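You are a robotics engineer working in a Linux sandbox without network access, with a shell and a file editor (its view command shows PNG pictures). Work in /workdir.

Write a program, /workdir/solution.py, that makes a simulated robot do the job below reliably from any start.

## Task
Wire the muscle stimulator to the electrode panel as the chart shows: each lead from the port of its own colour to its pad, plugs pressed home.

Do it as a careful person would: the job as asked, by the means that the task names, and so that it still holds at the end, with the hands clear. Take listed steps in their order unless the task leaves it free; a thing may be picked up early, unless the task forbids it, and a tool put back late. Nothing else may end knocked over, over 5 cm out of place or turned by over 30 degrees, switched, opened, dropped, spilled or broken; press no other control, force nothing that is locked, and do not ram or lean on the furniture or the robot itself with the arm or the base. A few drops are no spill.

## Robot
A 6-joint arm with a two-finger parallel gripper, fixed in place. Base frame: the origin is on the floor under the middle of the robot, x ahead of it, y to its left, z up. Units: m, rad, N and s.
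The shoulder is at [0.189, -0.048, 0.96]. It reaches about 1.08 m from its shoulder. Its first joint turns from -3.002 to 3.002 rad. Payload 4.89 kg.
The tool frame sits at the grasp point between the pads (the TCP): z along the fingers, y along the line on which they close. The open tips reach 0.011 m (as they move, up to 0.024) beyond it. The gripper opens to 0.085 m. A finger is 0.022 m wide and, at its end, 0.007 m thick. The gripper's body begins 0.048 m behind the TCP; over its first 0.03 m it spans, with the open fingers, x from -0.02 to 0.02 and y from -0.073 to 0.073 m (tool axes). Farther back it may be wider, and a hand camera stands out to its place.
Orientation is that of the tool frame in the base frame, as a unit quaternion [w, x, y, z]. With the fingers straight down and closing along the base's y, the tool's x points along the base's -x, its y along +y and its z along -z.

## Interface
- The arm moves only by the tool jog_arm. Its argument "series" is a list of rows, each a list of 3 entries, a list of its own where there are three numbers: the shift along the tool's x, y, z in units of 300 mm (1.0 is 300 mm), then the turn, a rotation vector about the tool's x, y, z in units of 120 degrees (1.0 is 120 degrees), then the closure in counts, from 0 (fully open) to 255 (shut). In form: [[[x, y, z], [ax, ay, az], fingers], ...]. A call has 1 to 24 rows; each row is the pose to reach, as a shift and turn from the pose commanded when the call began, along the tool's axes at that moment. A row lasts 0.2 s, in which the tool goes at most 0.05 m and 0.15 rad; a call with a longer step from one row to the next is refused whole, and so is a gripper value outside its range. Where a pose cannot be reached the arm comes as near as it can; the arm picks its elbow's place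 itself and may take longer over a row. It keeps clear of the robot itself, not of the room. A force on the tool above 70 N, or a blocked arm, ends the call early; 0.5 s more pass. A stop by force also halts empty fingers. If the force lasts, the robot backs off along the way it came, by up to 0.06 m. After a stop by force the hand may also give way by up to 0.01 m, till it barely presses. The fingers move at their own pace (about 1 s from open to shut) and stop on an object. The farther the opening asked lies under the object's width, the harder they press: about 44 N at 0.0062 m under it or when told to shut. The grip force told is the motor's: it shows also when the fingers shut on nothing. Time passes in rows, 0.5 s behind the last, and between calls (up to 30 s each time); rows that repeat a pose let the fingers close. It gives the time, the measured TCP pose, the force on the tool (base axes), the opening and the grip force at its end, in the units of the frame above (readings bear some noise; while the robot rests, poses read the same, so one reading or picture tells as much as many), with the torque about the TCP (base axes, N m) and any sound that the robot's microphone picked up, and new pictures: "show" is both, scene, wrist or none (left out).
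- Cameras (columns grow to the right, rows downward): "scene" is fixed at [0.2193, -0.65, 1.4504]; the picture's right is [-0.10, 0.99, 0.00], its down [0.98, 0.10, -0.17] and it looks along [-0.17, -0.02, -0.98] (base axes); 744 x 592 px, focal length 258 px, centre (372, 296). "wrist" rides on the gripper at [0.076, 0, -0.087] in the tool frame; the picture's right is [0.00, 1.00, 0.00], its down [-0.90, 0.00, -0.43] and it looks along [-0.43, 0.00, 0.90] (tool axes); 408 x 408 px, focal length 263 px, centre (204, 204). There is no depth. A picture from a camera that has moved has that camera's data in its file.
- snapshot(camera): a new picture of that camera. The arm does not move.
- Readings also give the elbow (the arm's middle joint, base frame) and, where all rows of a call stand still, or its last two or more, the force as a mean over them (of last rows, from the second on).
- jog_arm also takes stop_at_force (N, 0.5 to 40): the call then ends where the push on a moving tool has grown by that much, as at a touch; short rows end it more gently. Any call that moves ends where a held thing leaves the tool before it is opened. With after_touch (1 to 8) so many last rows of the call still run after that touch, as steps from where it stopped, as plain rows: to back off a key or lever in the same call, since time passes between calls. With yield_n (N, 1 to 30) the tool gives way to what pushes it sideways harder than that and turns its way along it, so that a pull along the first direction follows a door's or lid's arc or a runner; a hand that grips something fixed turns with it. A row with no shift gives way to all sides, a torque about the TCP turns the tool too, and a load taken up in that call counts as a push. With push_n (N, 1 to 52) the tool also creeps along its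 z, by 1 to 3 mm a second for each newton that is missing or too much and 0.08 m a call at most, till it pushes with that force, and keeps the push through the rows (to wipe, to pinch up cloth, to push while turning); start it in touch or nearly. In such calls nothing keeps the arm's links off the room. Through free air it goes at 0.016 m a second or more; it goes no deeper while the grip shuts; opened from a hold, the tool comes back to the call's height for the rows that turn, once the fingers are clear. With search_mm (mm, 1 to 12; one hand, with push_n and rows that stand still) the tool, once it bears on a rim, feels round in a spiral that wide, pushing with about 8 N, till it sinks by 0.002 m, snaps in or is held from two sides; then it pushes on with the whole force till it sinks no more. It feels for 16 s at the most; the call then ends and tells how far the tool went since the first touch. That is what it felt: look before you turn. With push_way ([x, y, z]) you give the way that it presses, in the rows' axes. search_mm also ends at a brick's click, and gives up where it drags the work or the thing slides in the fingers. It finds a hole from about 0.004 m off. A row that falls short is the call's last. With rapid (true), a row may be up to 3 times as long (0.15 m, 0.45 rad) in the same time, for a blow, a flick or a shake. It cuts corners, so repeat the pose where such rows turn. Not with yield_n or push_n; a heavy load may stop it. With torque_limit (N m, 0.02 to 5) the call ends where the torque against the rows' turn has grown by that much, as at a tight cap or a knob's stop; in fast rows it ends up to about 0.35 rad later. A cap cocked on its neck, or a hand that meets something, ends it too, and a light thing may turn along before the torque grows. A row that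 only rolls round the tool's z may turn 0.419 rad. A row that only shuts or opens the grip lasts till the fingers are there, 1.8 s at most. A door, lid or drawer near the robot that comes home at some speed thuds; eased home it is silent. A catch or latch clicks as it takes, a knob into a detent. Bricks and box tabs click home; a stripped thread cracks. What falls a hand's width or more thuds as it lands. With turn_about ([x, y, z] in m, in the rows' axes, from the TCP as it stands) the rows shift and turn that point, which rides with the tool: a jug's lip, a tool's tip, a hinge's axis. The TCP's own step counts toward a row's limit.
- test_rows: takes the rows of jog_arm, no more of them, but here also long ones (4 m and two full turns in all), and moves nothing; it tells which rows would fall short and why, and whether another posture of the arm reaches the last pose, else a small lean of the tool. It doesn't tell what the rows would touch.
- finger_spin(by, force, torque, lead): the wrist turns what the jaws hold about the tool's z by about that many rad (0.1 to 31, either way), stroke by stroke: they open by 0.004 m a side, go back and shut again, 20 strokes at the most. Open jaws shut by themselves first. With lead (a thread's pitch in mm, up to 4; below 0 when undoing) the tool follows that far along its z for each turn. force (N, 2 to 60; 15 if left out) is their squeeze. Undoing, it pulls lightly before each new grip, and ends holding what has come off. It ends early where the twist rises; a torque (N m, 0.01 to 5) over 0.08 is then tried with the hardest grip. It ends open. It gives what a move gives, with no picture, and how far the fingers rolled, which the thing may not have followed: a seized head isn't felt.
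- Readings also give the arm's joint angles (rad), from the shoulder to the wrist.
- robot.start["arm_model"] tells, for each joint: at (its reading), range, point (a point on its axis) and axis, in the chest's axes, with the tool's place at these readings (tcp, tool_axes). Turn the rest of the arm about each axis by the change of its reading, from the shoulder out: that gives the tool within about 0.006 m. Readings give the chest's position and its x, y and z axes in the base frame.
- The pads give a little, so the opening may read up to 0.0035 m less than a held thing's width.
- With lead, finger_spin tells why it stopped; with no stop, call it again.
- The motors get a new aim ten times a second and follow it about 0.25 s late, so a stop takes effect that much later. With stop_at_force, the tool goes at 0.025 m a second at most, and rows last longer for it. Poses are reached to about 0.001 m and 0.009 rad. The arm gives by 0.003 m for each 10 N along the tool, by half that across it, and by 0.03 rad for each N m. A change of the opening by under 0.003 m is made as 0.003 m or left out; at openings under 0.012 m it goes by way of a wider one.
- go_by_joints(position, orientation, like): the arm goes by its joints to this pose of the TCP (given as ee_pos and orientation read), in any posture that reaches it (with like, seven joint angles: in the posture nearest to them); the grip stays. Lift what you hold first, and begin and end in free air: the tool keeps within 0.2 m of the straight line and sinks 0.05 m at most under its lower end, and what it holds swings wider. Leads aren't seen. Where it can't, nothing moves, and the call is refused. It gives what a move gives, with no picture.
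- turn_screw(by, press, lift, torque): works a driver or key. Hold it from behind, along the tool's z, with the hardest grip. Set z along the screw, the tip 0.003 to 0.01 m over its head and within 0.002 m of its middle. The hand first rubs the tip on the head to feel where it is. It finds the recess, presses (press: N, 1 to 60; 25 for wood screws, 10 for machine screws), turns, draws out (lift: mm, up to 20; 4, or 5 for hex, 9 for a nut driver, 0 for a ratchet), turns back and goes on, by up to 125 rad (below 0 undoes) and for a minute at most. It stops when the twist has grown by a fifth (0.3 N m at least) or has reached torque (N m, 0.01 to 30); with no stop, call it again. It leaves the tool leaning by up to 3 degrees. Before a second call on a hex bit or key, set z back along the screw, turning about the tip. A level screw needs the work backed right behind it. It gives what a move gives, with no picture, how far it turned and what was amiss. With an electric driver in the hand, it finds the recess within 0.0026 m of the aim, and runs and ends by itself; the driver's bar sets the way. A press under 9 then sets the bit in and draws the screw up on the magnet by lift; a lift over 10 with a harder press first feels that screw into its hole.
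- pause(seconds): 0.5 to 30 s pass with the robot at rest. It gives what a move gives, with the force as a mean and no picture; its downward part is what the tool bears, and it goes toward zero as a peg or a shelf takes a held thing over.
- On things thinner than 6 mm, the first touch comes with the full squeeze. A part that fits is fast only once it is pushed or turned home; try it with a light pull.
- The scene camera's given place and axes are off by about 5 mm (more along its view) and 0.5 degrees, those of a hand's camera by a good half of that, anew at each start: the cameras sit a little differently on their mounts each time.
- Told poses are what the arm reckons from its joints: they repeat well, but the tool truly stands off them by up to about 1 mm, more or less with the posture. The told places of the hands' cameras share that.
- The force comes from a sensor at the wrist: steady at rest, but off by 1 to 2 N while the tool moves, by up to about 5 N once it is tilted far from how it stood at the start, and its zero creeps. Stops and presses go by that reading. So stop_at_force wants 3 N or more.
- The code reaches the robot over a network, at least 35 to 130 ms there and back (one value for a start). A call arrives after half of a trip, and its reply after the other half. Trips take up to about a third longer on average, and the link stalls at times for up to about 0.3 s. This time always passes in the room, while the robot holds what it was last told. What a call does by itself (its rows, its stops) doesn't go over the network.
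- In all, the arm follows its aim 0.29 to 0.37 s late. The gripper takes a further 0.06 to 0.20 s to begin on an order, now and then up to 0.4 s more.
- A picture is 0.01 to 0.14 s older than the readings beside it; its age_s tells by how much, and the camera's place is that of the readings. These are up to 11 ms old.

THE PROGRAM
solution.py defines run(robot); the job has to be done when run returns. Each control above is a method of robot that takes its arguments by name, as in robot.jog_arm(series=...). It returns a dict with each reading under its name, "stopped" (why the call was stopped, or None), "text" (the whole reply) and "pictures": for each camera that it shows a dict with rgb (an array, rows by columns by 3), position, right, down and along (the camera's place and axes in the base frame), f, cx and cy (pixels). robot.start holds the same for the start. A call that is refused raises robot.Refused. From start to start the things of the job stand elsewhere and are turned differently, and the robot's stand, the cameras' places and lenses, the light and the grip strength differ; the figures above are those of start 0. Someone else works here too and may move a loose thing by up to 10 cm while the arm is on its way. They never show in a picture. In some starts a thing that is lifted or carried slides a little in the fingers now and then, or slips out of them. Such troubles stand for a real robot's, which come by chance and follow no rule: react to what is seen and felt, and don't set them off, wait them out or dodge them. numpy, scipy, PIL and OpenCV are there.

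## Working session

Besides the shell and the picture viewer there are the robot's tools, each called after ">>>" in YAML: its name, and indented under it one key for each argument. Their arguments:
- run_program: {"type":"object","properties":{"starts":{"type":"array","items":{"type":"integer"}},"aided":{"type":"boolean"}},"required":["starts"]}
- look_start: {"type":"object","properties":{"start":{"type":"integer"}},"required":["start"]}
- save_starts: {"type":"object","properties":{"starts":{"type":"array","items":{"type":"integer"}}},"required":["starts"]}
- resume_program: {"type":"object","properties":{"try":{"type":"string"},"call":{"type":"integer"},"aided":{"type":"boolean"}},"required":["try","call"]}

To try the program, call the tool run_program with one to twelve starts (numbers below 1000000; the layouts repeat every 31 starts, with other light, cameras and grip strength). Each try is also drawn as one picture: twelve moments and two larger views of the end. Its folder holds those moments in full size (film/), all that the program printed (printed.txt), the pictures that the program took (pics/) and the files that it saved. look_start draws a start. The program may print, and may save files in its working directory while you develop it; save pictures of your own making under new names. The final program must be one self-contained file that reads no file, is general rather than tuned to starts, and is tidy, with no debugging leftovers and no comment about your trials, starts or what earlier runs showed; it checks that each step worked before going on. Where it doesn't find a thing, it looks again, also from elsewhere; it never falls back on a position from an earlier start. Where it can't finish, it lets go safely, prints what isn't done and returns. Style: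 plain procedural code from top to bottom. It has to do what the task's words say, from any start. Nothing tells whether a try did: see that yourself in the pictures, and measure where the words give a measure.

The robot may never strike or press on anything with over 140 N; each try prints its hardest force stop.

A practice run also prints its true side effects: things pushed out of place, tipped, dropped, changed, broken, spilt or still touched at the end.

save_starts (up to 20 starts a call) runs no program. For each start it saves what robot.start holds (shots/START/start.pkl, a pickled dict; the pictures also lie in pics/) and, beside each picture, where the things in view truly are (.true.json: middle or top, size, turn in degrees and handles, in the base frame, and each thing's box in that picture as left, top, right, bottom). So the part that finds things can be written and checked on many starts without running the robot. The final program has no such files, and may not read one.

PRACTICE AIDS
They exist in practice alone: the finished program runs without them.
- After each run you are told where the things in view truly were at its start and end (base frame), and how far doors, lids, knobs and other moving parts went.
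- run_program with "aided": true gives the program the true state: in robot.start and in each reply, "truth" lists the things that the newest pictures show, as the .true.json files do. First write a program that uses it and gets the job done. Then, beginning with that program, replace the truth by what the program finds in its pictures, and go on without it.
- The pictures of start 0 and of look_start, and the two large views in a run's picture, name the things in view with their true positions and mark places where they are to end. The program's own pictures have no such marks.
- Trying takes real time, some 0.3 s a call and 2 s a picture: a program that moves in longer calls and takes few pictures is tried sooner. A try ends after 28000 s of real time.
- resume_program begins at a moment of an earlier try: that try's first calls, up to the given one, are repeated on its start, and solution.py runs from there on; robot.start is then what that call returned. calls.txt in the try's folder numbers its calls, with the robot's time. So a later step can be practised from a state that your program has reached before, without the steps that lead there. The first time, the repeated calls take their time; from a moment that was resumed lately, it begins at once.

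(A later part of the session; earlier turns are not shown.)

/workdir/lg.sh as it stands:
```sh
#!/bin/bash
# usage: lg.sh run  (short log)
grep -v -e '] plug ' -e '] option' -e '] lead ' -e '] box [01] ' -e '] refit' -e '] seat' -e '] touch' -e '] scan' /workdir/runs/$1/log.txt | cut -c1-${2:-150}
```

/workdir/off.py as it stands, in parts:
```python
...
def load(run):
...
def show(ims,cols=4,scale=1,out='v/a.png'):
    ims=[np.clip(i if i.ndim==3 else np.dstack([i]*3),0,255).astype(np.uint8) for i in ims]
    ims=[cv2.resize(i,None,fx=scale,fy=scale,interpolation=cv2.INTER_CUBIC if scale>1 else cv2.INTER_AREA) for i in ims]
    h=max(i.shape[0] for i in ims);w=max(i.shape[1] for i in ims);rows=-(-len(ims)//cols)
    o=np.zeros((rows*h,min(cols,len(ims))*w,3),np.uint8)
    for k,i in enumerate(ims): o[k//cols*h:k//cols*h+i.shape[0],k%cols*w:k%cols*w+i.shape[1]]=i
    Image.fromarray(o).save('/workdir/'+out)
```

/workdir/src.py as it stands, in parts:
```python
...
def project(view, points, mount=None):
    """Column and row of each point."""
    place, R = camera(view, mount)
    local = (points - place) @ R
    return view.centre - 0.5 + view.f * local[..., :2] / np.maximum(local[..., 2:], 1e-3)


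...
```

>>> run_program:
  starts: [172,127,128,129,130,131,132,133,135,136,137,138]
  aided: true

```text
start 172: the program ran to its end; ended at 2146 s after 1247 calls; force stops 1, the hardest at 80 N; side effects: none; picture: runs/042_start172/film.png
truly, at the start (base frame, m): blue lead middle [0.633, -0.366, 0.744]; blue plug middle [0.855, -0.422, 0.747], turned 111.0 degrees; blue plug middle [0.413, -0.337, 0.747], turned 130.0 degrees; yellow lead middle [0.616, -0.367, 0.744]; yellow plug middle [0.846, -0.379, 0.747], turned -91.0 degrees; yellow plug middle [0.386, -0.373, 0.747], turned 112.0 degrees; green lead middle [0.533, -0.392, 0.744]; green plug middle [0.765, -0.388, 0.747], turned -175.0 degrees; green plug middle [0.302, -0.391, 0.747], turned 177.0 degrees; orange lead middle [0.615, -0.377, 0.744]; orange plug middle [0.841, -0.331, 0.747], turned 122.0 degrees; orange plug middle [0.389, -0.428, 0.747], turned -81.0 degrees; red lead middle [0.521, -0.445, 0.743]; red plug middle [0.752, -0.457, 0.747], turned 171.0 degrees; red plug middle [0.289, -0.432, 0.747], turned -169.0 degrees; green mailer left wall top middle [0.13, -0.441, 0.741], turned to 0.0 degrees (shut 90.0, open 0.0)
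truly, at the end (base frame, m): blue lead middle [0.473, -0.565, 0.803]; blue plug middle [0.5, -0.628, 0.748], turned -3.0 degrees; blue plug middle [0.335, -0.548, 0.787], turned -83.0 degrees; yellow lead middle [0.552, -0.548, 0.817]; yellow plug middle [0.512, -0.483, 0.78], turned -8.0 degrees; yellow plug middle [0.51, -0.56, 0.786], turned 146.0 degrees; green lead middle [0.59, -0.475, 0.823]; green plug middle [0.703, -0.375, 0.802], turned -37.0 degrees; green plug middle [0.492, -0.499, 0.787], turned -175.0 degrees; orange lead middle [0.481, -0.575, 0.795]; orange plug middle [0.579, -0.637, 0.748], turned -62.0 degrees; orange plug middle [0.353, -0.607, 0.786], turned -13.0 degrees; red lead middle [0.554, -0.524, 0.804]; red plug middle [0.676, -0.41, 0.799], turned -35.0 degrees; red plug middle [0.423, -0.554, 0.786], turned 99.0 degrees; back electrode panel middle [0.427, -0.552, 0.756], turned -163.0 degrees
truly, parts that move: green mailer left wall top turns from 90 (shut) to 0 (open) degrees: 0 at the start, 0 to 0 on the way, 0 at the end; green mailer left back ear turns from 90 (shut) to 0 (open) degrees: 0 at the start, 0 to 0 on the way, 0 at the end; green mailer left inner wall turns from 90 (shut) to 0 (open) degrees: 0 at the start, 0 to 0 on the way, 0 at the end
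not done: the lead from port 5 to pad B is not plugged in

start 127: the program ran to its end; ended at 735 s after 434 calls; force stops 0; side effects: none; picture: runs/042_start127/film.png
truly, at the start (base frame, m): blue lead middle [0.569, -0.296, 0.743]; blue plug middle [0.8, -0.298, 0.747], turned -158.0 degrees; blue plug middle [0.337, -0.293, 0.747], turned 158.0 degrees; yellow lead middle [0.587, -0.404, 0.743]; yellow plug middle [0.819, -0.407, 0.747], turned 159.0 degrees; yellow plug middle [0.355, -0.4, 0.747], turned 177.0 degrees; green lead middle [0.708, -0.342, 0.743]; green plug middle [0.94, -0.347, 0.747], turned -151.0 degrees; green plug middle [0.477, -0.338, 0.747], turned 166.0 degrees; orange lead middle [0.64, -0.361, 0.743]; orange plug middle [0.872, -0.368, 0.747], turned 158.0 degrees; orange plug middle [0.408, -0.354, 0.747], turned 176.0 degrees; red lead middle [0.65, -0.425, 0.743]; red plug middle [0.882, -0.425, 0.747], turned 175.0 degrees; red plug middle [0.418, -0.425, 0.747], turned 166.0 degrees; green mailer left inner wall middle [0.264, -0.391, 0.741], turned to 0.0 degrees (shut 90.0, open 0.0)
truly, at the end (base frame, m): blue lead middle [0.58, -0.553, 0.855]; blue plug middle [0.75, -0.508, 0.799], turned -86.0 degrees; blue plug middle [0.43, -0.526, 0.786], turned 6.0 degrees; yellow lead middle [0.71, -0.612, 0.821]; yellow plug middle [0.794, -0.503, 0.799], turned -85.0 degrees; yellow plug middle [0.594, -0.587, 0.786], turned 106.0 degrees; green lead middle [0.725, -0.517, 0.822]; green plug middle [0.881, -0.494, 0.799], turned -85.0 degrees; green plug middle [0.594, -0.525, 0.786], turned 95.0 degrees; orange lead middle [0.574, -0.606, 0.838]; orange plug middle [0.707, -0.513, 0.799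], turned -85.0 degrees; orange plug middle [0.431, -0.587, 0.786], turned 96.0 degrees; red lead middle [0.675, -0.566, 0.851]; red plug middle [0.838, -0.498, 0.799], turned -85.0 degrees; red plug middle [0.512, -0.556, 0.786], turned 84.0 degrees; back electrode panel middle [0.517, -0.556, 0.756], turned -180.0 degrees
truly, parts that move: green mailer left inner wall turns from 90 (shut) to 0 (open) degrees: 0 at the start, 0 to 0 on the way, 0 at the end

start 128: the program ran to its end; ended at 676 s after 414 calls; force stops 0; side effects: none; picture: runs/042_start128/film.png
truly, at the start (base frame, m): blue lead middle [0.552, -0.38, 0.743]; blue plug middle [0.784, -0.37, 0.747], turned -156.0 degrees; blue plug middle [0.321, -0.39, 0.747], turned 161.0 degrees; yellow lead middle [0.621, -0.441, 0.743]; yellow plug middle [0.853, -0.456, 0.747], turned 177.0 degrees; yellow plug middle [0.39, -0.428, 0.747], turned 178.0 degrees; green lead middle [0.549, -0.458, 0.743]; green plug middle [0.781, -0.46, 0.747], turned -164.0 degrees; green plug middle [0.317, -0.458, 0.747], turned 158.0 degrees; orange lead middle [0.55, -0.49, 0.743]; orange plug middle [0.782, -0.49, 0.747], turned 164.0 degrees; orange plug middle [0.318, -0.49, 0.747], turned -179.0 degrees; red lead middle [0.55, -0.525, 0.743]; red plug middle [0.782, -0.525, 0.747], turned 175.0 degrees; red plug middle [0.318, -0.525, 0.747], turned 166.0 degrees; green mailer left inner wall middle [0.164, -0.491, 0.741], turned to 0.0 degrees (shut 90.0, open 0.0)
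truly, at the end (base frame, m): blue lead middle [0.474, -0.637, 0.857]; blue plug middle [0.65, -0.628, 0.799], turned -103.0 degrees; blue plug middle [0.323, -0.579, 0.786], turned 78.0 degrees; yellow lead middle [0.568, -0.711, 0.86]; yellow plug middle [0.689, -0.649, 0.799], turned -102.0 degrees; yellow plug middle [0.487, -0.642, 0.786], turned 89.0 degrees; green lead middle [0.615, -0.63, 0.838]; green plug middle [0.766, -0.691, 0.799], turned -104.0 degrees; green plug middle [0.487, -0.58, 0.786], turned -13.0 degrees; orange lead middle [0.464, -0.678, 0.851]; orange plug middle [0.612, -0.607, 0.799], turned -102.0 degrees; orange plug middle [0.323, -0.641, 0.786], turned 77.0 degrees; red lead middle [0.551, -0.671, 0.857]; red plug middle [0.728, -0.67, 0.799], turned -115.0 degrees; red plug middle [0.405, -0.61, 0.786], turned -12.0 degrees; back electrode panel middle [0.41, -0.61, 0.756], turned 180.0 degrees
truly, parts that move: green mailer left inner wall turns from 90 (shut) to 0 (open) degrees: 0 at the start, 0 to 0 on the way, 0 at the end

start 129: the program ran to its end; ended at 1020 s after 644 calls; force stops 0; side effects: none; picture: runs/042_start129/film.png
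truly, at the start (base frame, m): blue lead middle [0.682, -0.367, 0.744]; blue plug middle [0.909, -0.412, 0.747], turned -172.0 degrees; blue plug middle [0.455, -0.324, 0.747], turned 149.0 degrees; yellow lead middle [0.535, -0.38, 0.744]; yellow plug middle [0.766, -0.373, 0.747], turned -162.0 degrees; yellow plug middle [0.304, -0.371, 0.747], turned 105.0 degrees; green lead middle [0.677, -0.371, 0.743]; green plug middle [0.905, -0.331, 0.747], turned -165.0 degrees; green plug middle [0.45, -0.409, 0.747], turned -162.0 degrees; orange lead middle [0.608, -0.417, 0.743]; orange plug middle [0.839, -0.41, 0.747], turned 30.0 degrees; orange plug middle [0.376, -0.427, 0.747], turned 23.0 degrees; red lead middle [0.643, -0.458, 0.743]; red plug middle [0.874, -0.451, 0.747], turned 174.0 degrees; red plug middle [0.411, -0.466, 0.747], turned 166.0 degrees; green mailer left inner wall middle [0.214, -0.441, 0.741], turned to 0.0 degrees (shut 90.0, open 0.0)
truly, at the end (base frame, m): blue lead middle [0.564, -0.581, 0.835]; blue plug middle [0.674, -0.554, 0.798], turned -80.0 degrees; blue plug middle [0.404, -0.518, 0.789], turned 77.0 degrees; yellow lead middle [0.572, -0.552, 0.807]; yellow plug middle [0.734, -0.581, 0.803], turned -101.0 degrees; yellow plug middle [0.46, -0.54, 0.779], turned -41.0 degrees; green lead middle [0.679, -0.574, 0.836]; green plug middle [0.822, -0.591, 0.799], turned -93.0 degrees; green plug middle [0.568, -0.536, 0.786], turned 80.0 degrees; orange lead middle [0.515, -0.637, 0.843]; orange plug middle [0.648, -0.57, 0.799], turned -93.0 degrees; orange plug middle [0.398, -0.58, 0.786], turned 80.0 degrees; red lead middle [0.604, -0.614, 0.848]; red plug middle [0.777, -0.586, 0.8], turned -94.0 degrees; red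 plug middle [0.483, -0.557, 0.787], turned 68.0 degrees; back electrode panel middle [0.488, -0.559, 0.756], turned 174.0 degrees
truly, parts that move: green mailer left inner wall turns from 90 (shut) to 0 (open) degrees: 0 at the start, 0 to 0 on the way, 0 at the end
not done: the lead from port 3 to pad A is not plugged in

start 130: the program ran to its end; ended at 693 s after 437 calls; force stops 0; side effects: none; picture: runs/042_start130/film.png
truly, at the start (base frame, m): blue lead middle [0.663, -0.422, 0.743]; blue plug middle [0.893, -0.449, 0.747], turned -161.0 degrees; blue plug middle [0.433, -0.393, 0.747], turned 173.0 degrees; yellow lead middle [0.528, -0.403, 0.743]; yellow plug middle [0.76, -0.399, 0.747], turned 147.0 degrees; yellow plug middle [0.297, -0.407, 0.747], turned 172.0 degrees; green lead middle [0.574, -0.443, 0.744]; green plug middle [0.804, -0.414, 0.747], turned -119.0 degrees; green plug middle [0.343, -0.457, 0.747], turned -3.0 degrees; orange lead middle [0.564, -0.479, 0.743]; orange plug middle [0.796, -0.47, 0.747], turned 162.0 degrees; orange plug middle [0.332, -0.489, 0.747], turned -180.0 degrees; red lead middle [0.499, -0.523, 0.743]; red plug middle [0.73, -0.528, 0.747], turned 171.0 degrees; red plug middle [0.267, -0.518, 0.747], turned 163.0 degrees
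truly, at the end (base frame, m): blue lead middle [0.498, -0.658, 0.822]; blue plug middle [0.648, -0.606, 0.799], turned -85.0 degrees; blue plug middle [0.33, -0.622, 0.786], turned -175.0 degrees; yellow lead middle [0.608, -0.709, 0.849]; yellow plug middle [0.692, -0.602, 0.799], turned -85.0 degrees; yellow plug middle [0.496, -0.677, 0.786], turned 141.0 degrees; green lead middle [0.624, -0.618, 0.825]; green plug middle [0.779, -0.592, 0.799], turned -85.0 degrees; green plug middle [0.493, -0.615, 0.786], turned 95.0 degrees; orange lead middle [0.479, -0.704, 0.828]; orange plug middle [0.604, -0.611, 0.799], turned -83.0 degrees; orange plug middle [0.332, -0.684, 0.787], turned 95.0 degrees; red lead middle [0.573, -0.641, 0.82]; red plug middle [0.736, -0.597, 0.799], turned -84.0 degrees; red plug middle [0.413, -0.649, 0.786], turned 97.0 degrees; muscle stimulator middle [0.693, -0.61, 0.762], turned -174.0 degrees
truly, parts that move: green mailer left inner wall turns from 90 (shut) to 0 (open) degrees: 0 at the start, 0 to 0 on the way, 0 at the end

start 131: the program ran to its end; ended at 696 s after 417 calls; force stops 0; side effects: none; picture: runs/042_start131/film.png
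truly, at the start (base frame, m): blue lead middle [0.677, -0.338, 0.743]; blue plug middle [0.908, -0.361, 0.747], turned 157.0 degrees; blue plug middle [0.447, -0.316, 0.747], turned -175.0 degrees; yellow lead middle [0.583, -0.343, 0.743]; yellow plug middle [0.812, -0.38, 0.747], turned 74.0 degrees; yellow plug middle [0.353, -0.318, 0.747], turned 170.0 degrees; green lead middle [0.6, -0.405, 0.743]; green plug middle [0.832, -0.405, 0.747], turned -150.0 degrees; green plug middle [0.368, -0.405, 0.747], turned 172.0 degrees; orange lead middle [0.617, -0.437, 0.743]; orange plug middle [0.849, -0.439, 0.747], turned 160.0 degrees; orange plug middle [0.385, -0.435, 0.747], turned 178.0 degrees; red lead middle [0.613, -0.478, 0.743]; red plug middle [0.845, -0.475, 0.747], turned 172.0 degrees; red plug middle [0.381, -0.48, 0.747], turned 164.0 degrees
truly, at the end (base frame, m): blue lead middle [0.518, -0.623, 0.856]; blue plug middle [0.692, -0.616, 0.799], turned -77.0 degrees; blue plug middle [0.361, -0.564, 0.786], turned 92.0 degrees; yellow lead middle [0.613, -0.593, 0.803]; yellow plug middle [0.735, -0.611, 0.799], turned -88.0 degrees; yellow plug middle [0.532, -0.602, 0.786], turned 92.0 degrees; green lead middle [0.659, -0.62, 0.852]; green plug middle [0.823, -0.601, 0.799], turned -88.0 degrees; green plug middle [0.523, -0.541, 0.786], turned 92.0 degrees; orange lead middle [0.505, -0.681, 0.849]; orange plug middle [0.648, -0.621, 0.799], turned -87.0 degrees; orange plug middle [0.37, -0.626, 0.786], turned 92.0 degrees; red lead middle [0.612, -0.593, 0.806]; red plug middle [0.779, -0.606, 0.799], turned -88.0 degrees; red plug middle [0.447, -0.583, 0.786], turned 81.0 degrees; back electrode panel middle [0.452, -0.583, 0.756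], turned -172.0 degrees
truly, parts that move: green mailer left inner wall turns from 90 (shut) to 0 (open) degrees: 0 at the start, 0 to 0 on the way, 0 at the end

start 132: the program ran to its end; ended at 742 s after 449 calls; force stops 0; side effects: none; picture: runs/042_start132/film.png
truly, at the start (base frame, m): blue lead middle [0.679, -0.326, 0.743]; blue plug middle [0.911, -0.316, 0.747], turned -155.0 degrees; blue plug middle [0.448, -0.336, 0.747], turned 161.0 degrees; yellow lead middle [0.575, -0.289, 0.743]; yellow plug middle [0.806, -0.304, 0.747], turned 156.0 degrees; yellow plug middle [0.344, -0.273, 0.747], turned 174.0 degrees; green lead middle [0.583, -0.358, 0.743]; green plug middle [0.815, -0.358, 0.747], turned -150.0 degrees; green plug middle [0.351, -0.358, 0.747], turned 167.0 degrees; orange lead middle [0.658, -0.376, 0.743]; orange plug middle [0.89, -0.381, 0.747], turned 159.0 degrees; orange plug middle [0.427, -0.371, 0.747], turned 177.0 degrees; red lead middle [0.673, -0.437, 0.743]; red plug middle [0.904, -0.464, 0.747], turned 165.0 degrees; red plug middle [0.443, -0.409, 0.747], turned 157.0 degrees; green mailer left inner wall middle [0.214, -0.391, 0.741], turned to 0.0 degrees (shut 90.0, open 0.0)
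truly, at the end (base frame, m): blue lead middle [0.526, -0.569, 0.857]; blue plug middle [0.69, -0.532, 0.799], turned -83.0 degrees; blue plug middle [0.367, -0.526, 0.786], turned 97.0 degrees; yellow lead middle [0.612, -0.528, 0.806]; yellow plug middle [0.733, -0.525, 0.799], turned -84.0 degrees; yellow plug middle [0.539, -0.559, 0.786], turned 97.0 degrees; green lead middle [0.653, -0.532, 0.845]; green plug middle [0.82, -0.511, 0.799], turned -84.0 degrees; green plug middle [0.528, -0.498, 0.787], turned 98.0 degrees; orange lead middle [0.521, -0.557, 0.803]; orange plug middle [0.647, -0.539, 0.799], turned -83.0 degrees; orange plug middle [0.377, -0.587, 0.786], turned -173.0 degrees; red lead middle [0.61, -0.571, 0.853]; red plug middle [0.777, -0.518, 0.799], turned -83.0 degrees; red plug middle [0.453, -0.542, 0.786], turned 86.0 degrees; muscle stimulator middle [0.735, -0.533, 0.762], turned -171.0 degrees
truly, parts that move: green mailer left inner wall turns from 90 (shut) to 0 (open) degrees: 0 at the start, 0 to 0 on the way, 0 at the end; green mailer left lid wing turns from 90 (shut) to 0 (open) degrees: 0 at the start, 0 to 0 on the way, 0 at the end

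start 133: the program ran to its end; ended at 681 s after 424 calls; force stops 0; side effects: none; picture: runs/042_start133/film.png
truly, at the start (base frame, m): blue lead middle [0.567, -0.355, 0.743]; blue plug middle [0.799, -0.363, 0.747], turned -160.0 degrees; blue plug middle [0.336, -0.347, 0.747], turned 157.0 degrees; yellow lead middle [0.43, -0.376, 0.743]; yellow plug middle [0.662, -0.379, 0.747], turned 159.0 degrees; yellow plug middle [0.199, -0.372, 0.747], turned 177.0 degrees; green lead middle [0.594, -0.437, 0.743]; green plug middle [0.822, -0.41, 0.747], turned -145.0 degrees; green plug middle [0.367, -0.455, 0.747], turned -118.0 degrees; orange lead middle [0.51, -0.452, 0.744]; orange plug middle [0.735, -0.432, 0.747], turned 121.0 degrees; orange plug middle [0.28, -0.445, 0.747], turned -143.0 degrees; red lead middle [0.5, -0.475, 0.743]; red plug middle [0.732, -0.475, 0.747], turned 149.0 degrees; red plug middle [0.268, -0.475, 0.747], turned 157.0 degrees; back electrode panel middle [0.364, -0.575, 0.756], turned 175.0 degrees
truly, at the end (base frame, m): blue lead middle [0.43, -0.587, 0.856]; blue plug middle [0.594, -0.551, 0.799], turned -89.0 degrees; blue plug middle [0.28, -0.537, 0.786], turned 92.0 degrees; yellow lead middle [0.508, -0.571, 0.806]; yellow plug middle [0.638, -0.547, 0.799], turned -89.0 degrees; yellow plug middle [0.437, -0.612, 0.788], turned 101.0 degrees; green lead middle [0.579, -0.601, 0.854]; green plug middle [0.725, -0.54, 0.799], turned -89.0 degrees; green plug middle [0.443, -0.55, 0.786], turned 91.0 degrees; orange lead middle [0.417, -0.633, 0.852]; orange plug middle [0.55, -0.555, 0.799], turned -89.0 degrees; orange plug middle [0.274, -0.599, 0.786], turned 92.0 degrees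; red lead middle [0.517, -0.602, 0.853]; red plug middle [0.682, -0.544, 0.799], turned -89.0 degrees; red plug middle [0.359, -0.575, 0.786], turned 80.0 degrees; muscle stimulator middle [0.639, -0.555, 0.762], turned -175.0 degrees

start 135: the program ran to its end; ended at 708 s after 441 calls; force stops 0; side effects: none; picture: runs/042_start135/film.png
truly, at the start (base frame, m): blue lead middle [0.576, -0.27, 0.743]; blue plug middle [0.808, -0.262, 0.747], turned -156.0 degrees; blue plug middle [0.344, -0.277, 0.747], turned 160.0 degrees; yellow lead middle [0.544, -0.316, 0.743]; yellow plug middle [0.776, -0.321, 0.747], turned 159.0 degrees; yellow plug middle [0.312, -0.31, 0.747], turned 177.0 degrees; green lead middle [0.552, -0.352, 0.743]; green plug middle [0.784, -0.357, 0.747], turned -152.0 degrees; green plug middle [0.321, -0.348, 0.747], turned 167.0 degrees; orange lead middle [0.468, -0.406, 0.744]; orange plug middle [0.691, -0.377, 0.747], turned -120.0 degrees; orange plug middle [0.245, -0.453, 0.747], turned -131.0 degrees; red lead middle [0.583, -0.42, 0.743]; red plug middle [0.815, -0.42, 0.747], turned 178.0 degrees; red plug middle [0.352, -0.418, 0.747], turned 131.0 degrees; green mailer left inner wall middle [0.164, -0.391, 0.741], turned to 0.0 degrees (shut 90.0, open 0.0)
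truly, at the end (base frame, m): blue lead middle [0.479, -0.551, 0.857]; blue plug middle [0.653, -0.541, 0.799], turned -102.0 degrees; blue plug middle [0.333, -0.487, 0.786], turned 79.0 degrees; yellow lead middle [0.573, -0.621, 0.85]; yellow plug middle [0.693, -0.558, 0.799], turned -101.0 degrees; yellow plug middle [0.498, -0.549, 0.786], turned 84.0 degrees; green lead middle [0.615, -0.539, 0.847]; green plug middle [0.774, -0.593, 0.799], turned -101.0 degrees; green plug middle [0.498, -0.487, 0.786], turned -10.0 degrees; orange lead middle [0.469, -0.593, 0.848]; orange plug middle [0.612, -0.523, 0.799], turned -102.0 degrees; orange plug middle [0.334, -0.549, 0.786], turned 79.0 degrees; red lead middle [0.557, -0.582, 0.853]; red plug middle [0.733, -0.576, 0.799], turned -102.0 degrees; red plug middle [0.415, -0.518, 0.786], turned -10.0 degrees; muscle stimulator middle [0.69, -0.565, 0.762], turned 156.0 degrees
truly, parts that move: green mailer left inner wall turns from 90 (shut) to 0 (open) degrees: 0 at the start, 0 to 0 on the way, 0 at the end

start 136: the program ran to its end; ended at 694 s after 420 calls; force stops 0; side effects: none; picture: runs/042_start136/film.png
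truly, at the start (base frame, m): blue lead middle [0.549, -0.319, 0.743]; blue plug middle [0.781, -0.318, 0.747], turned -158.0 degrees; blue plug middle [0.318, -0.32, 0.747], turned 159.0 degrees; yellow lead middle [0.433, -0.39, 0.744]; yellow plug middle [0.643, -0.469, 0.748], turned -127.0 degrees; yellow plug middle [0.204, -0.371, 0.747], turned 90.0 degrees; green lead middle [0.526, -0.386, 0.743]; green plug middle [0.757, -0.379, 0.747], turned -169.0 degrees; green plug middle [0.294, -0.393, 0.747], turned 170.0 degrees; orange lead middle [0.49, -0.436, 0.743]; orange plug middle [0.722, -0.438, 0.747], turned 158.0 degrees; orange plug middle [0.258, -0.434, 0.747], turned 177.0 degrees; red lead middle [0.569, -0.482, 0.743]; red plug middle [0.8, -0.497, 0.747], turned 179.0 degrees; red plug middle [0.337, -0.467, 0.747], turned 160.0 degrees; green mailer left inner wall middle [0.114, -0.441, 0.741], turned to 0.0 degrees (shut 90.0, open 0.0)
truly, at the end (base frame, m): blue lead middle [0.416, -0.597, 0.855]; blue plug middle [0.584, -0.552, 0.799], turned -85.0 degrees; blue plug middle [0.255, -0.57, 0.786], turned 95.0 degrees; yellow lead middle [0.502, -0.573, 0.804]; yellow plug middle [0.628, -0.548, 0.799], turned -85.0 degrees; yellow plug middle [0.422, -0.621, 0.786], turned 95.0 degrees; green lead middle [0.558, -0.557, 0.824]; green plug middle [0.716, -0.541, 0.799], turned -85.0 degrees; green plug middle [0.418, -0.559, 0.786], turned 95.0 degrees; orange lead middle [0.397, -0.624, 0.819]; orange plug middle [0.54, -0.555, 0.799], turned -85.0 degrees; orange plug middle [0.259, -0.631, 0.786], turned 96.0 degrees; red lead middle [0.507, -0.606, 0.852]; red plug middle [0.672, -0.545, 0.799], turned -85.0 degrees; red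 plug middle [0.339, -0.595, 0.786], turned 97.0 degrees; muscle stimulator middle [0.629, -0.556, 0.762], turned -175.0 degrees
truly, parts that move: green mailer left inner wall turns from 90 (shut) to 0 (open) degrees: 0 at the start, 0 to 0 on the way, 0 at the end

start 137: the program ran to its end; ended at 634 s after 396 calls; force stops 0; side effects: none; picture: runs/042_start137/film.png
truly, at the start (base frame, m): blue lead middle [0.567, -0.263, 0.743]; blue plug middle [0.799, -0.262, 0.747], turned -158.0 degrees; blue plug middle [0.336, -0.265, 0.747], turned 159.0 degrees; yellow lead middle [0.63, -0.365, 0.743]; yellow plug middle [0.862, -0.358, 0.747], turned 162.0 degrees; yellow plug middle [0.398, -0.371, 0.747], turned 180.0 degrees; green lead middle [0.517, -0.346, 0.743]; green plug middle [0.749, -0.344, 0.747], turned -150.0 degrees; green plug middle [0.285, -0.349, 0.747], turned 168.0 degrees; orange lead middle [0.484, -0.398, 0.743]; orange plug middle [0.715, -0.391, 0.747], turned 162.0 degrees; orange plug middle [0.252, -0.405, 0.747], turned 180.0 degrees; red lead middle [0.59, -0.416, 0.743]; red plug middle [0.821, -0.397, 0.747], turned 177.0 degrees; red plug middle [0.36, -0.435, 0.747], turned 168.0 degrees; green mailer left back ear middle [0.085, -0.478, 0.741], turned to 0.0 degrees (shut 90.0, open 0.0)
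truly, at the end (base frame, m): blue lead middle [0.477, -0.575, 0.86]; blue plug middle [0.651, -0.561, 0.799], turned -83.0 degrees; blue plug middle [0.321, -0.527, 0.786], turned 97.0 degrees; yellow lead middle [0.576, -0.561, 0.809]; yellow plug middle [0.693, -0.547, 0.799], turned -84.0 degrees; yellow plug middle [0.488, -0.581, 0.786], turned 97.0 degrees; green lead middle [0.623, -0.573, 0.852]; green plug middle [0.776, -0.519, 0.799], turned -83.0 degrees; green plug middle [0.485, -0.519, 0.786], turned 97.0 degrees; orange lead middle [0.46, -0.635, 0.857]; orange plug middle [0.609, -0.575, 0.799], turned -84.0 degrees; orange plug middle [0.325, -0.589, 0.786], turned 97.0 degrees; red lead middle [0.568, -0.583, 0.853]; red plug middle [0.734, -0.533, 0.799], turned -83.0 degrees; red plug middle [0.405, -0.554, 0.786], turned 96.0 degrees; wiring chart middle [0.545, -0.773, 0.873], turned 176.0 degrees
truly, parts that move: green mailer left back ear turns from 90 (shut) to 0 (open) degrees: 0 at the start, 0 to 0 on the way, 0 at the end; green mailer left lid wing turns from 90 (shut) to 0 (open) degrees: 0 at the start, 0 to 0 on the way, 0 at the end; green mailer left inner wall turns from 90 (shut) to 0 (open) degrees: 0 at the start, 0 to 0 on the way, 0 at the end

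start 138: the program ran to its end; ended at 790 s after 487 calls; force stops 0; side effects: none; picture: runs/042_start138/film.png
truly, at the start (base frame, m): blue lead middle [0.659, -0.395, 0.743]; blue plug middle [0.89, -0.414, 0.747], turned -163.0 degrees; blue plug middle [0.428, -0.375, 0.747], turned 154.0 degrees; yellow lead middle [0.576, -0.367, 0.743]; yellow plug middle [0.808, -0.37, 0.747], turned 159.0 degrees; yellow plug middle [0.345, -0.364, 0.747], turned 177.0 degrees; green lead middle [0.53, -0.446, 0.743]; green plug middle [0.762, -0.447, 0.747], turned -150.0 degrees; green plug middle [0.299, -0.445, 0.747], turned 167.0 degrees; orange lead middle [0.574, -0.495, 0.743]; orange plug middle [0.806, -0.496, 0.747], turned 160.0 degrees; orange plug middle [0.343, -0.495, 0.747], turned 178.0 degrees; red lead middle [0.55, -0.525, 0.743]; red plug middle [0.782, -0.525, 0.747], turned 175.0 degrees; red plug middle [0.318, -0.525, 0.747], turned 166.0 degrees; green mailer left inner wall middle [0.164, -0.491, 0.741], turned to 0.0 degrees (shut 90.0, open 0.0)
truly, at the end (base frame, m): blue lead middle [0.479, -0.645, 0.859]; blue plug middle [0.646, -0.605, 0.799], turned -84.0 degrees; blue plug middle [0.317, -0.616, 0.786], turned 95.0 degrees; yellow lead middle [0.566, -0.623, 0.811]; yellow plug middle [0.69, -0.602, 0.799], turned -86.0 degrees; yellow plug middle [0.487, -0.661, 0.786], turned 94.0 degrees; green lead middle [0.614, -0.613, 0.839]; green plug middle [0.778, -0.596, 0.799], turned -85.0 degrees; green plug middle [0.48, -0.599, 0.786], turned 95.0 degrees; orange lead middle [0.471, -0.695, 0.857]; orange plug middle [0.602, -0.608, 0.799], turned -84.0 degrees; orange plug middle [0.324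, -0.678, 0.786], turned 95.0 degrees; red lead middle [0.566, -0.654, 0.857]; red plug middle [0.734, -0.599, 0.799], turned -84.0 degrees; red plug middle [0.402, -0.638, 0.786], turned 84.0 degrees; back electrode panel middle [0.407, -0.638, 0.756], turned -174.0 degrees
truly, parts that move: green mailer left inner wall turns from 90 (shut) to 0 (open) degrees: 0 at the start, 0 to 0 on the way, 0 at the end
```

```bash
cd /workdir; python3 res.py 042 | cut -c1-500
```

```text
042_start127 [434] real time 819 cpu 49 | grip ['37.4'] | run-ups [] | extra probes 0 | home 0.2..0.6
     139:shift 269:shift
042_start128 [414] real time 800 cpu 48 | grip ['32.9'] | run-ups [] | extra probes 0 | home 0.1..0.5
     35:shift [409] check (0, 4) 0.003 0.28 False
042_start129 [644] real time 1204 cpu 91 | grip ['37.7'] | run-ups ['0.025', '0.025'] | extra probes 0 | home -0.0..1.8
     168:COMB [396] check (0, 2) 0.005 0.29 False [398] check (1, 0) -0.001 0.34 True 398:STRUCK 403:LOOK AGAIN 415:HAUL 420:LOOK AGAIN 432:HAUL 437:LOOK AGAIN 449:HAUL 454:LOOK AGAIN 466:HAUL 478:GONE 479:FAILED 491:GONE 492:FAILED 497:LOOK AGAIN 509:HAUL 514:LOOK AGAIN 526:HAUL 527:travel 10 541:LOOK AGAIN 553:HAUL 574:shift 585:FLATTENED 600:GONE 601:FAILED 623:FLATTENED 626:MOVED 628:FAILED 635:MOVED 637:MOVED 641:NO CHOICE [644] PRINT not done: the lead from port 3 to pad A is not plugged i
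     [(625, 'heard: pop'), (634, 'heard: pop, thud')]
042_start130 [437] real time 835 cpu 56 | grip ['38.9'] | run-ups ['0.03', '0.03'] | extra probes 0 | home 0.0..0.5
     71:shift 124:shift [432] check (0, 0) 0.006 0.21 False [434] check (1, 1) -0.0025 0.32 False
042_start131 [417] real time 812 cpu 50 | grip ['23.2'] | run-ups ['0.005'] | extra probes 0 | home -0.1..0.5
     73:shift
042_start132 [449] real time 864 cpu 53 | grip ['39.8'] | run-ups ['0.01', '0.01'] | extra probes 0 | home 0.3..0.6
     257:shift 279:shift
042_start133 [424] real time 823 cpu 48 | grip ['32.3'] | run-ups ['0.005', '0.015'] | extra probes 0 | home 0.0..0.7
     251:shift
042_start135 [441] real time 851 cpu 48 | grip ['28.4'] | run-ups [] | extra probes 5 | home -0.3..0.5
     77:shift [436] check (0, 3) 0.005 0.21 False
042_start136 [420] real time 787 cpu 48 | grip ['40.2'] | run-ups [] | extra probes 0 | home -0.1..0.4
     70:shift
042_start137 [396] real time 726 cpu 46 | grip ['40.6'] | run-ups ['0.005'] | extra probes 0 | home 0.1..0.5
042_start138 [487] real time 893 cpu 63 | grip ['36.6'] | run-ups ['0.015'] | extra probes 0 | home 0.0..0.5
     37:shift 94:shift 184:shift 318:shift [482] check (0, 4) 0.011 0.33 False
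042_start172 [1247] real time 2876 cpu 203 | grip ['32.7'] | run-ups ['0.015', '0.005', '0.03'] | extra probes 0 | home -4.7..5.1
     82:FLATTENED 144:shift 175:FLATTENED 235:COMB 245:COMB 255:COMB 265:COMB 353:shift 449:shift 467:shift [519] check (0, 0) 0.0055 0.19 False [519] check (0, 4) -0.0045 0.35 False [521] check (1, 3) -0.003 0.37 False [521] check (1, 2) -0.005 0.27 False [521] check (1, 0) -0.001 0.28 False [521] check (1, 4) -0.0085 0.39 False [521] check (1, 1) -0.006 0.49 False 521:STRUCK 526:LOOK AGAIN 538:HAUL 555:GONE 556:FAILED 573:GONE 574:FAILED 586:shift 611:shift 623:FLATTENED 649:GONE 650:FAILED [6
     [(870, 'stopped in row 1: the force on the tool passed its limit at 80 N (the '), (624, 'heard: pop'), (811, 'heard: pop'), (818, 'heard: pop'), (822, 'heard: pop'), (824, 'heard: thud, thud'), (1054, 'heard: pop')]
```

```bash
cd /workdir && python3 - <<'E'
from off import *
ims=[]
for run,i in (('042_start129',398),('042_start172',521),('042_start133',None)):
    calls,V=load(run)
    v=V[i] if i else V[sorted(V)[-2]]
    print(run,v.i,[(t['name'],t['centre'],t.get('tilt')) for t in v.truth if 'plug' in t['name'] or 'panel' in t['name'] or 'stim' in t['name']])
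    ims.append(v.rgb[40:260,60:360])
show(ims,2,2.2)
E
grep -n "check\|box \|BOX" runs/042_start172/log.txt | sed -n 18,45p | cut -c1-150
```

```text
042_start129 398 [('blue plug', [0.699, -0.581, 0.799], 0), ('blue plug', [0.373, -0.535, 0.786], 0), ('yellow plug', [0.743, -0.588, 0.799], 0), ('yellow plug', [0.532, -0.602, 0.789], 7), ('green plug', [0.83, -0.603, 0.799], 0), ('green plug', [0.537, -0.54, 0.786], 0), ('orange plug', [0.656, -0.574, 0.799], 0), ('orange plug', [0.371, -0.597, 0.786], 1), ('red plug', [0.786, -0.596, 0.799], 0), ('red plug', [0.454, -0.568, 0.786], 0), ('back electrode panel', [0.459, -0.568, 0.756], 0)]
042_start172 521 [('blue plug', [0.638, -0.605, 0.799], 0), ('blue plug', [0.321, -0.57, 0.786], 0), ('yellow plug', [0.682, -0.609, 0.799], 0), ('yellow plug', [0.49, -0.619, 0.786], 0), ('green plug', [0.769, -0.619, 0.799], 1), ('green plug', [0.485, -0.557, 0.788], 2), ('orange plug', [0.593, -0.6, 0.802], 3), ('orange plug', [0.327, -0.631, 0.787], 3), ('red plug', [0.726, -0.614, 0.799], 0), ('red plug', [0.405, -0.594, 0.786], 0), ('back electrode panel', [0.41, -0.594, 0.756], 0)]
042_start133 421 [('blue plug', [0.594, -0.551, 0.799], 0), ('blue plug', [0.28, -0.537, 0.786], 1), ('yellow plug', [0.638, -0.547, 0.799], 0), ('yellow plug', [0.437, -0.612, 0.788], 2), ('green plug', [0.725, -0.54, 0.799], 1), ('green plug', [0.443, -0.55, 0.786], 0), ('orange plug', [0.55, -0.555, 0.799], 1), ('orange plug', [0.274, -0.599, 0.786], 1), ('red plug', [0.682, -0.544, 0.799], 0), ('red plug', [0.359, -0.575, 0.786], 2), ('back electrode panel', [0.364, -0.575, 0.756], 0)]
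242:[349] box 1 (0.72, ([ 0.0023, -0.0037,  0.    ]), (0.03), [4])
264:[370] box 0 (0.74, ([ 0.0004, -0.0004,  0.    ]), (-0.0), [3])
265:[370] box 1 (0.72, ([ 0.0022, -0.0039,  0.    ]), (0.03), [4])
286:[406] box 0 (0.73, ([ 0.0001, -0.0001,  0.    ]), (-0.0), [3])
287:[406] box 1 (0.64, ([ 0.0021, -0.0035,  0.    ]), (0.03), [4])
306:[445] box 0 (0.69, ([0., 0., 0.]), (-0.0), [])
307:[445] box 1 (0.65, ([ 0.0021, -0.0037,  0.    ]), (0.03), [4])
320:[463] box 0 (0.69, ([0.0002, 0.002 , 0.    ]), (-0.015), [])
321:[463] box 1 (0.65, ([ 0.0025, -0.0035,  0.    ]), (0.03), [4])
334:[482] box 0 (0.7, ([0., 0., 0.]), (-0.0), [])
335:[482] box 1 (0.66, ([ 0.0022, -0.0038,  0.    ]), (0.03), [4])
352:[517] box 0 (0.72, ([0.0002, 0.002 , 0.    ]), (-0.0), [])
353:[517] box 1 (0.65, ([ 0.0022, -0.004 ,  0.    ]), (0.03), [])
354:[519] check (0, 0) 0.0055 0.19 False
355:[519] check (0, 1) 0.004 0.13 False
356:[519] check (0, 2) 0.0035 0.11 False
357:[519] check (0, 3) 0.0025 0.13 False
358:[519] check (0, 4) -0.0045 0.35 False
359:[521] check (1, 3) -0.003 0.37 False
360:[521] check (1, 2) -0.005 0.27 False
361:[521] check (1, 0) -0.001 0.28 False
362:[521] check (1, 4) -0.0085 0.39 False
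363:[521] check (1, 1) -0.006 0.49 False
365:[524] box 0 (0.71, ([0.0002, 0.002 , 0.    ]), (-0.0), [])
366:[524] box 1 (0.65, ([ 0.0022, -0.004 ,  0.    ]), (0.03), [])
374:[541] box 0 (0.71, ([0., 0., 0.]), (-0.0), [])
375:[541] box 1 (0.66, ([ 0.0022, -0.004 ,  0.    ]), (0.03), [])
383:[559] box 0 (0.71, ([0., 0., 0.]), (-0.0), [])
```

View /workdir/v/a.png

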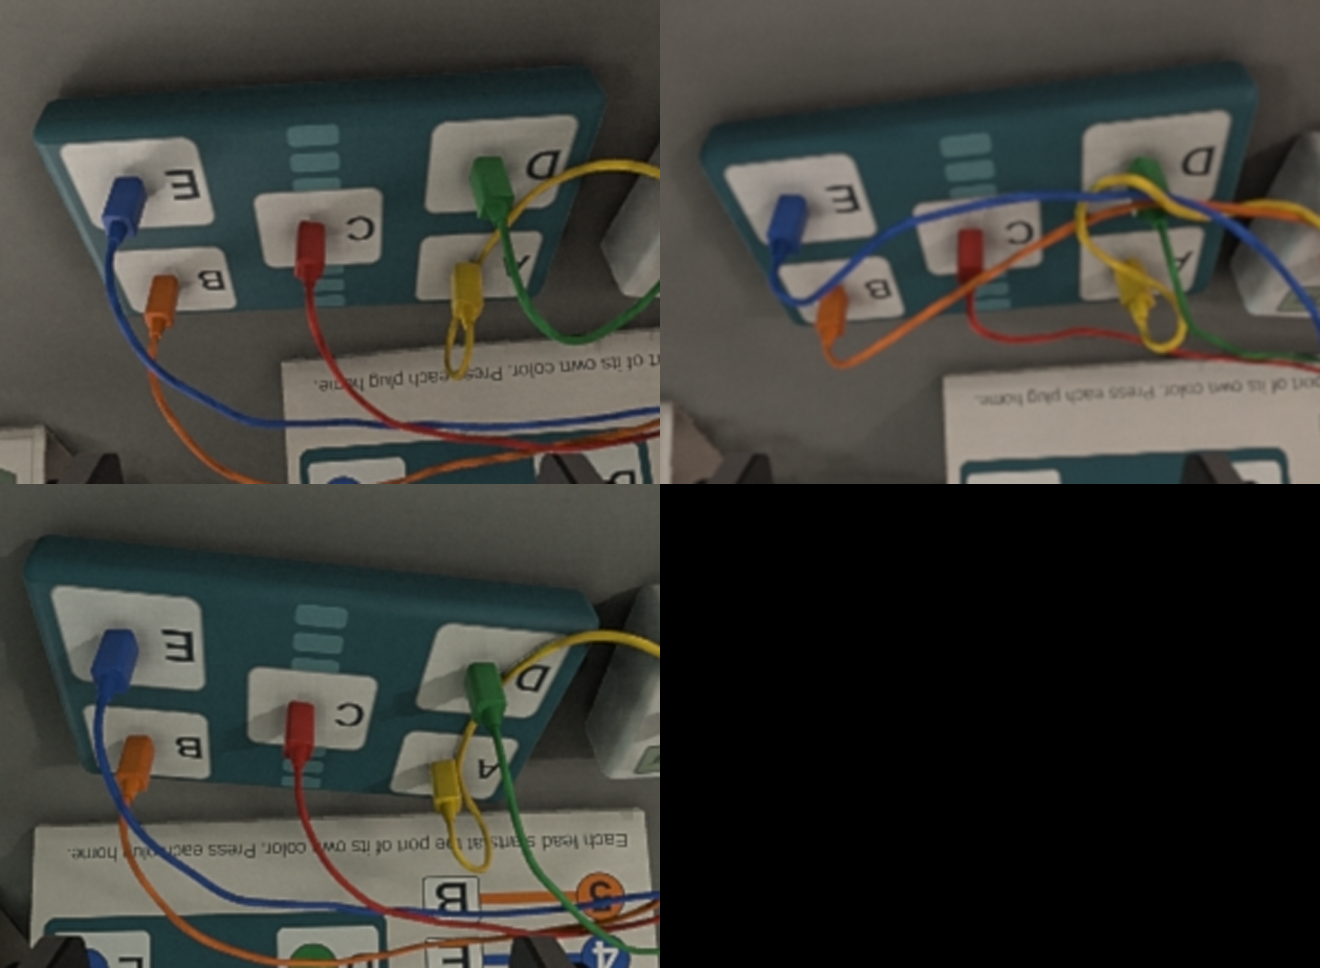

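```bash
cd /workdir && cat tr.py; for r in 042_start133 042_start129; do echo $r; python3 - $r <<'E'
import sys,pickle
calls=pickle.load(open(f'/workdir/runs/{sys.argv[1]}/calls.pkl','rb')); last=None
for i,(n,k,r) in enumerate(calls[:430]):
    for t in r.get('truth') or []:
        if t['name']=='yellow plug' and 0.78<t['centre'][2]<0.795 and t.get('tilt',0)<20:
            if (t['centre'],t.get('tilt'))!=last: print(i,n,t['centre'],t.get('tilt'))
            last=(t['centre'],t.get('tilt'))
E
./lg.sh $r 160 | grep -E "CHOICE|approach|pushed|loaded|home|COMB|swept|travel" | sed -n 1,48p; done
```

```text
from off import *
import sys
run,a,b,col=sys.argv[1],int(sys.argv[2]),int(sys.argv[3]),sys.argv[4]
calls,V=load(run)
for i in range(a,b+1):
    n,k,r=calls[i]
    if 'ee_pos' in r: S.reading=r
    elif i>a: pass
    place,R=tool(); ts=[t for t in r.get('truth',[]) if col+' plug' in t['name']]
    t=min(ts,key=lambda t:np.linalg.norm(np.array(t['centre'])-place)) if ts else None
    print(i,n[:4],{x:(y if x!='series' else len(y)) for x,y in k.items() if x not in('push_way','camera')},here().round(3),'F',r.get('force'),'gap',r.get('finger_gap'),t and (t['centre'],t.get('tilt'),((np.array(t['centre'])-place)@R*1000).round(0)),[l for l in r['text'].splitlines() if l.startswith('heard')],(r.get('stopped') or '')[:50])
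042_start133
156 jog_arm [0.438, -0.612, 0.791] 0
157 jog_arm [0.438, -0.612, 0.787] 1
158 jog_arm [0.438, -0.612, 0.788] 1
159 jog_arm [0.436, -0.612, 0.788] 5
161 jog_arm [0.437, -0.611, 0.788] 4
163 jog_arm [0.437, -0.611, 0.788] 3
164 jog_arm [0.437, -0.611, 0.787] 4
166 jog_arm [0.435, -0.611, 0.787] 8
202 jog_arm [0.436, -0.612, 0.788] 4
204 jog_arm [0.437, -0.612, 0.788] 4
229 jog_arm [0.437, -0.612, 0.788] 3
403 jog_arm [0.437, -0.612, 0.788] 2
[37] CHOICE 4 (0, 4) (0.785, (0.027), 0.0, 0.0052, (1.5))
[47] approach -6.5 turn 0.0 run-up 0.0 2
[54] pushed -0.0003 True [-0.1, 2.6, 23.4] 0.0136
[61] loaded 0.0003 [-1.6, 4.4, 30.9] 0.0076
[62] home 0.0004 [1.3, 0.1, 6.4] 0.0076
[69] CHOICE 4 (1, 1) (0.785, (0.021), 0.0, 0.0022, (0.9))
[79] approach 0.3 turn 0.0 run-up 0.0 2
[86] pushed 0.0006 True [-1.7, 2.6, 22.5] 0.0136
[93] loaded -0.0001 [2.0, 2.6, 30.8] 0.0076
[94] home 0.0002 [2.2, 0.4, 5.1] 0.0076
[105] CHOICE 2 (0, 2) (0.785, (0.027), 0.0, 0.0052, (1.5))
[117] approach -6.5 turn 0.0 run-up 0.0 2
[124] pushed 0.0005 True [-0.1, 4.4, 22.0] 0.0136
[131] loaded -0.0 [-1.6, 3.8, 30.2] 0.0076
[132] home 0.0002 [1.2, 1.8, 7.0] 0.0076
[139] CHOICE 2 (1, 0) (0.785, (0.027), 0.0, 0.0022, (0.2))
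[151] approach 11.8 turn 0.2 run-up 0.0 2
[157] pushed 0.002 True [-0.7, 5.2, 23.9] 0.0136
[164] loaded 0.0004 [-3.2, 1.8, 29.0] 0.0076
[165] home 0.0007 [-1.4, -0.1, 5.6] 0.0071
[176] CHOICE 3 (0, 3) (0.785, (0.027), 0.0, 0.0022, (0.0))
[178] travel 2.2 3
[181] travel 2.1 3
[191] approach -3.6 turn 0.0 run-up 0.005 2
[196] swept [ 0.0006  0.     -0.0003  0.0022 -0.0009] [2.3, 0.5, 0.4] None
[199] pushed 0.0005 True [0.1, 2.4, 23.1] 0.0136
[206] loaded 0.0001 [-1.8, 1.4, 30.9] 0.0076
[207] home 0.0003 [1.4, -0.3, 4.7] 0.0076
[214] CHOICE 3 (1, 4) (0.785, (0.027), 0.0, 0.0022, (0.0))
[226] approach 0.2 turn 0.0 run-up 0.0 2
[232] pushed 0.0011 True [1.2, 4.2, 23.9] 0.0136
[239] loaded -0.0001 [1.5, 2.6, 30.1] 0.0076
[240] home 0.0001 [2.0, 2.0, 7.3] 0.0076
[251] CHOICE 1 (0, 1) None
[271] CHOICE 1 (0, 1) (0.785, (0.027), 0.0, 0.0022, (0.0))
[286] approach -5.7 turn 0.0 run-up 0.0 2
[293] pushed 0.0001 True [-0.6, 2.0, 23.9] 0.0136
[300] loaded 0.0 [-2.2, 1.0, 30.4] 0.0076
[301] home 0.0001 [1.7, 0.1, 6.2] 0.0076
[308] CHOICE 1 (1, 2) (0.7, (0.032), 0.18, 0.0022, (3.4))
[311] travel 2.1 3
[321] approach 15.8 turn -0.2 run-up 0.0 2
[328] pushed 0.0011 True [1.2, 3.8, 22.8] 0.0136
[335] loaded 0.0001 [0.7, 5.5, 29.9] 0.0069
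[336] home 0.0003 [2.4, 2.0, 7.2] 0.0069
[347] CHOICE 0 (0, 0) (0.785, (0.027), 0.0, 0.0022, (0.0))
[361] approach -5.7 turn 0.0 run-up 0.0 2
[368] pushed 0.0009 True [-2.3, 4.5, 23.4] 0.0136
042_start129
156 jog_arm [0.535, -0.601, 0.791] 2
157 jog_arm [0.535, -0.601, 0.786] 2
158 jog_arm [0.535, -0.602, 0.787] 1
159 jog_arm [0.532, -0.601, 0.788] 7
160 jog_arm [0.533, -0.602, 0.788] 6
161 jog_arm [0.534, -0.602, 0.789] 1
162 jog_arm [0.534, -0.602, 0.789] 2
163 jog_arm [0.535, -0.603, 0.789] 2
164 jog_arm [0.535, -0.603, 0.788] 1
165 jog_arm [0.535, -0.603, 0.788] 2
166 jog_arm [0.532, -0.602, 0.788] 8
167 jog_arm [0.532, -0.602, 0.788] 6
169 jog_arm [0.533, -0.602, 0.788] 6
170 jog_arm [0.533, -0.602, 0.789] 5
171 jog_arm [0.534, -0.602, 0.789] 2
173 jog_arm [0.535, -0.603, 0.789] 1
174 jog_arm [0.535, -0.603, 0.786] 1
175 jog_arm [0.535, -0.603, 0.786] 2
176 jog_arm [0.532, -0.602, 0.788] 7
389 jog_arm [0.532, -0.602, 0.789] 7
[35] CHOICE 4 (0, 4) (0.785, (0.027), 0.0, 0.0052, (1.5))
[45] approach -6.5 turn 0.0 run-up 0.0 2
[52] pushed -0.0008 True [-3.9, 1.7, 24.8] 0.0137
[59] loaded 0.0 [-5.0, 1.6, 30.7] 0.0081
[60] home 0.0002 [-1.9, -0.5, 5.6] 0.0081
[67] CHOICE 4 (1, 1) (0.785, (0.027), 0.0, 0.0022, (0.0))
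[77] approach 0.3 turn 0.0 run-up 0.0 2
[84] pushed 0.0011 True [-4.9, 6.0, 24.7] 0.0137
[91] loaded 0.0004 [-5.1, 4.5, 31.4] 0.0076
[92] home 0.0007 [-1.7, 0.0, 6.9] 0.0076
[103] CHOICE 2 (0, 2) (0.785, (0.027), 0.0, 0.0052, (1.5))
[115] approach -6.5 turn 0.0 run-up 0.0 2
[122] pushed -0.0003 True [-4.3, 4.5, 23.1] 0.0137
[129] loaded -0.0001 [-5.0, 3.2, 31.2] 0.0073
[130] home 0.0002 [-2.1, 1.5, 6.8] 0.0073
[137] CHOICE 2 (1, 0) (0.7, (0.021), 0.0, 0.0022, (3.7))
[150] approach 0.7 turn 0.0 run-up 0.0 2
[157] pushed 0.0009 True [-6.6, 4.4, 22.6] 0.0137
[164] loaded 0.0016 [-6.3, 2.1, 30.2] 0.0076
[165] home 0.0018 [-4.3, -0.4, 6.0] 0.0076
[168] COMB -1 0.0003 [-0.7, -0.1, 0.8]
[174] loaded 0.0 [-4.1, 1.3, 27.0] 0.0076
[175] home 0.0003 [-3.5, -0.3, 7.2] 0.0076
[186] CHOICE 3 (0, 3) (0.785, (0.027), 0.0, 0.0022, (0.0))
[186] travel 1.1 1
[198] approach -3.7 turn 0.0 run-up 0.0 2
[205] pushed -0.0005 True [-4.2, 2.5, 24.2] 0.0137
[212] loaded -0.0001 [-8.0, 4.9, 30.4] 0.0076
[213] home -0.0 [-2.4, 1.7, 6.8] 0.0076
[220] CHOICE 3 (1, 4) (0.785, (0.027), 0.0, 0.0022, (0.0))
[232] approach 0.2 turn 0.0 run-up 0.0 2
[238] pushed 0.001 True [-4.2, 2.3, 24.1] 0.0137
[245] loaded 0.0003 [-3.1, 3.4, 31.1] 0.0076
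[246] home 0.0005 [-0.8, -0.6, 4.4] 0.0076
[257] CHOICE 1 (0, 1) (0.785, (0.027), 0.0, 0.0022, (0.7))
[270] approach -5.4 turn 0.0 run-up 0.0 2
[277] pushed -0.0008 True [-4.2, 2.0, 24.3] 0.0137
[284] loaded -0.0001 [-5.8, 0.7, 29.6] 0.0076
[285] home 0.0001 [-1.7, -1.1, 5.6] 0.0076
[292] CHOICE 1 (1, 2) (0.61, (0.027), 0.0, 0.0022, (1.4))
[295] travel 1.9 3
[305] approach 11.0 turn -0.2 run-up 0.0 2
[312] pushed 0.0008 True [-4.5, 1.7, 22.8] 0.0137
[319] loaded -0.0002 [-3.4, 3.1, 32.1] 0.0076
[320] home 0.0001 [-1.1, 1.7, 6.2] 0.0076
[331] CHOICE 0 (0, 0) (0.785, (0.027), 0.0, 0.0022, (0.0))
[341] approach -5.4 turn 0.0 run-up 0.0 2
[348] pushed -0.0006 True [-4.7, 1.5, 22.6] 0.0137
```

```bash
cd /workdir && python3 - <<'E'
from off import *
import glob
ims=[]
for run,idx in (('042_start129',(150,152,153,179,181)),('042_start133',(151,153,169,171))):
    calls,V=load(run)
    print([i for i in V if 145<i<190])
    for i in [i for i in V if 148<i<190][:3]:
        v=V[i]; t=min([t for t in v.truth if t['name']=='yellow plug'] or [dict(centre=[0.5,-0.6,0.78])],key=lambda t:t['centre'][0])
        c=np.clip(project(v,np.array(t['centre'])).astype(int),100,308)
        im=v.rgb[c[1]-100:c[1]+100,c[0]-100:c[0]+100].copy(); cv2.putText(im,str(i),(2,12),0,0.4,(255,255,255)); ims.append(im)
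show(ims,3,2.3)
E
```

```text
[146, 153, 180, 182, 184, 186, 188]
[147, 153, 170, 172, 174, 176, 178, 180, 184, 187]
```

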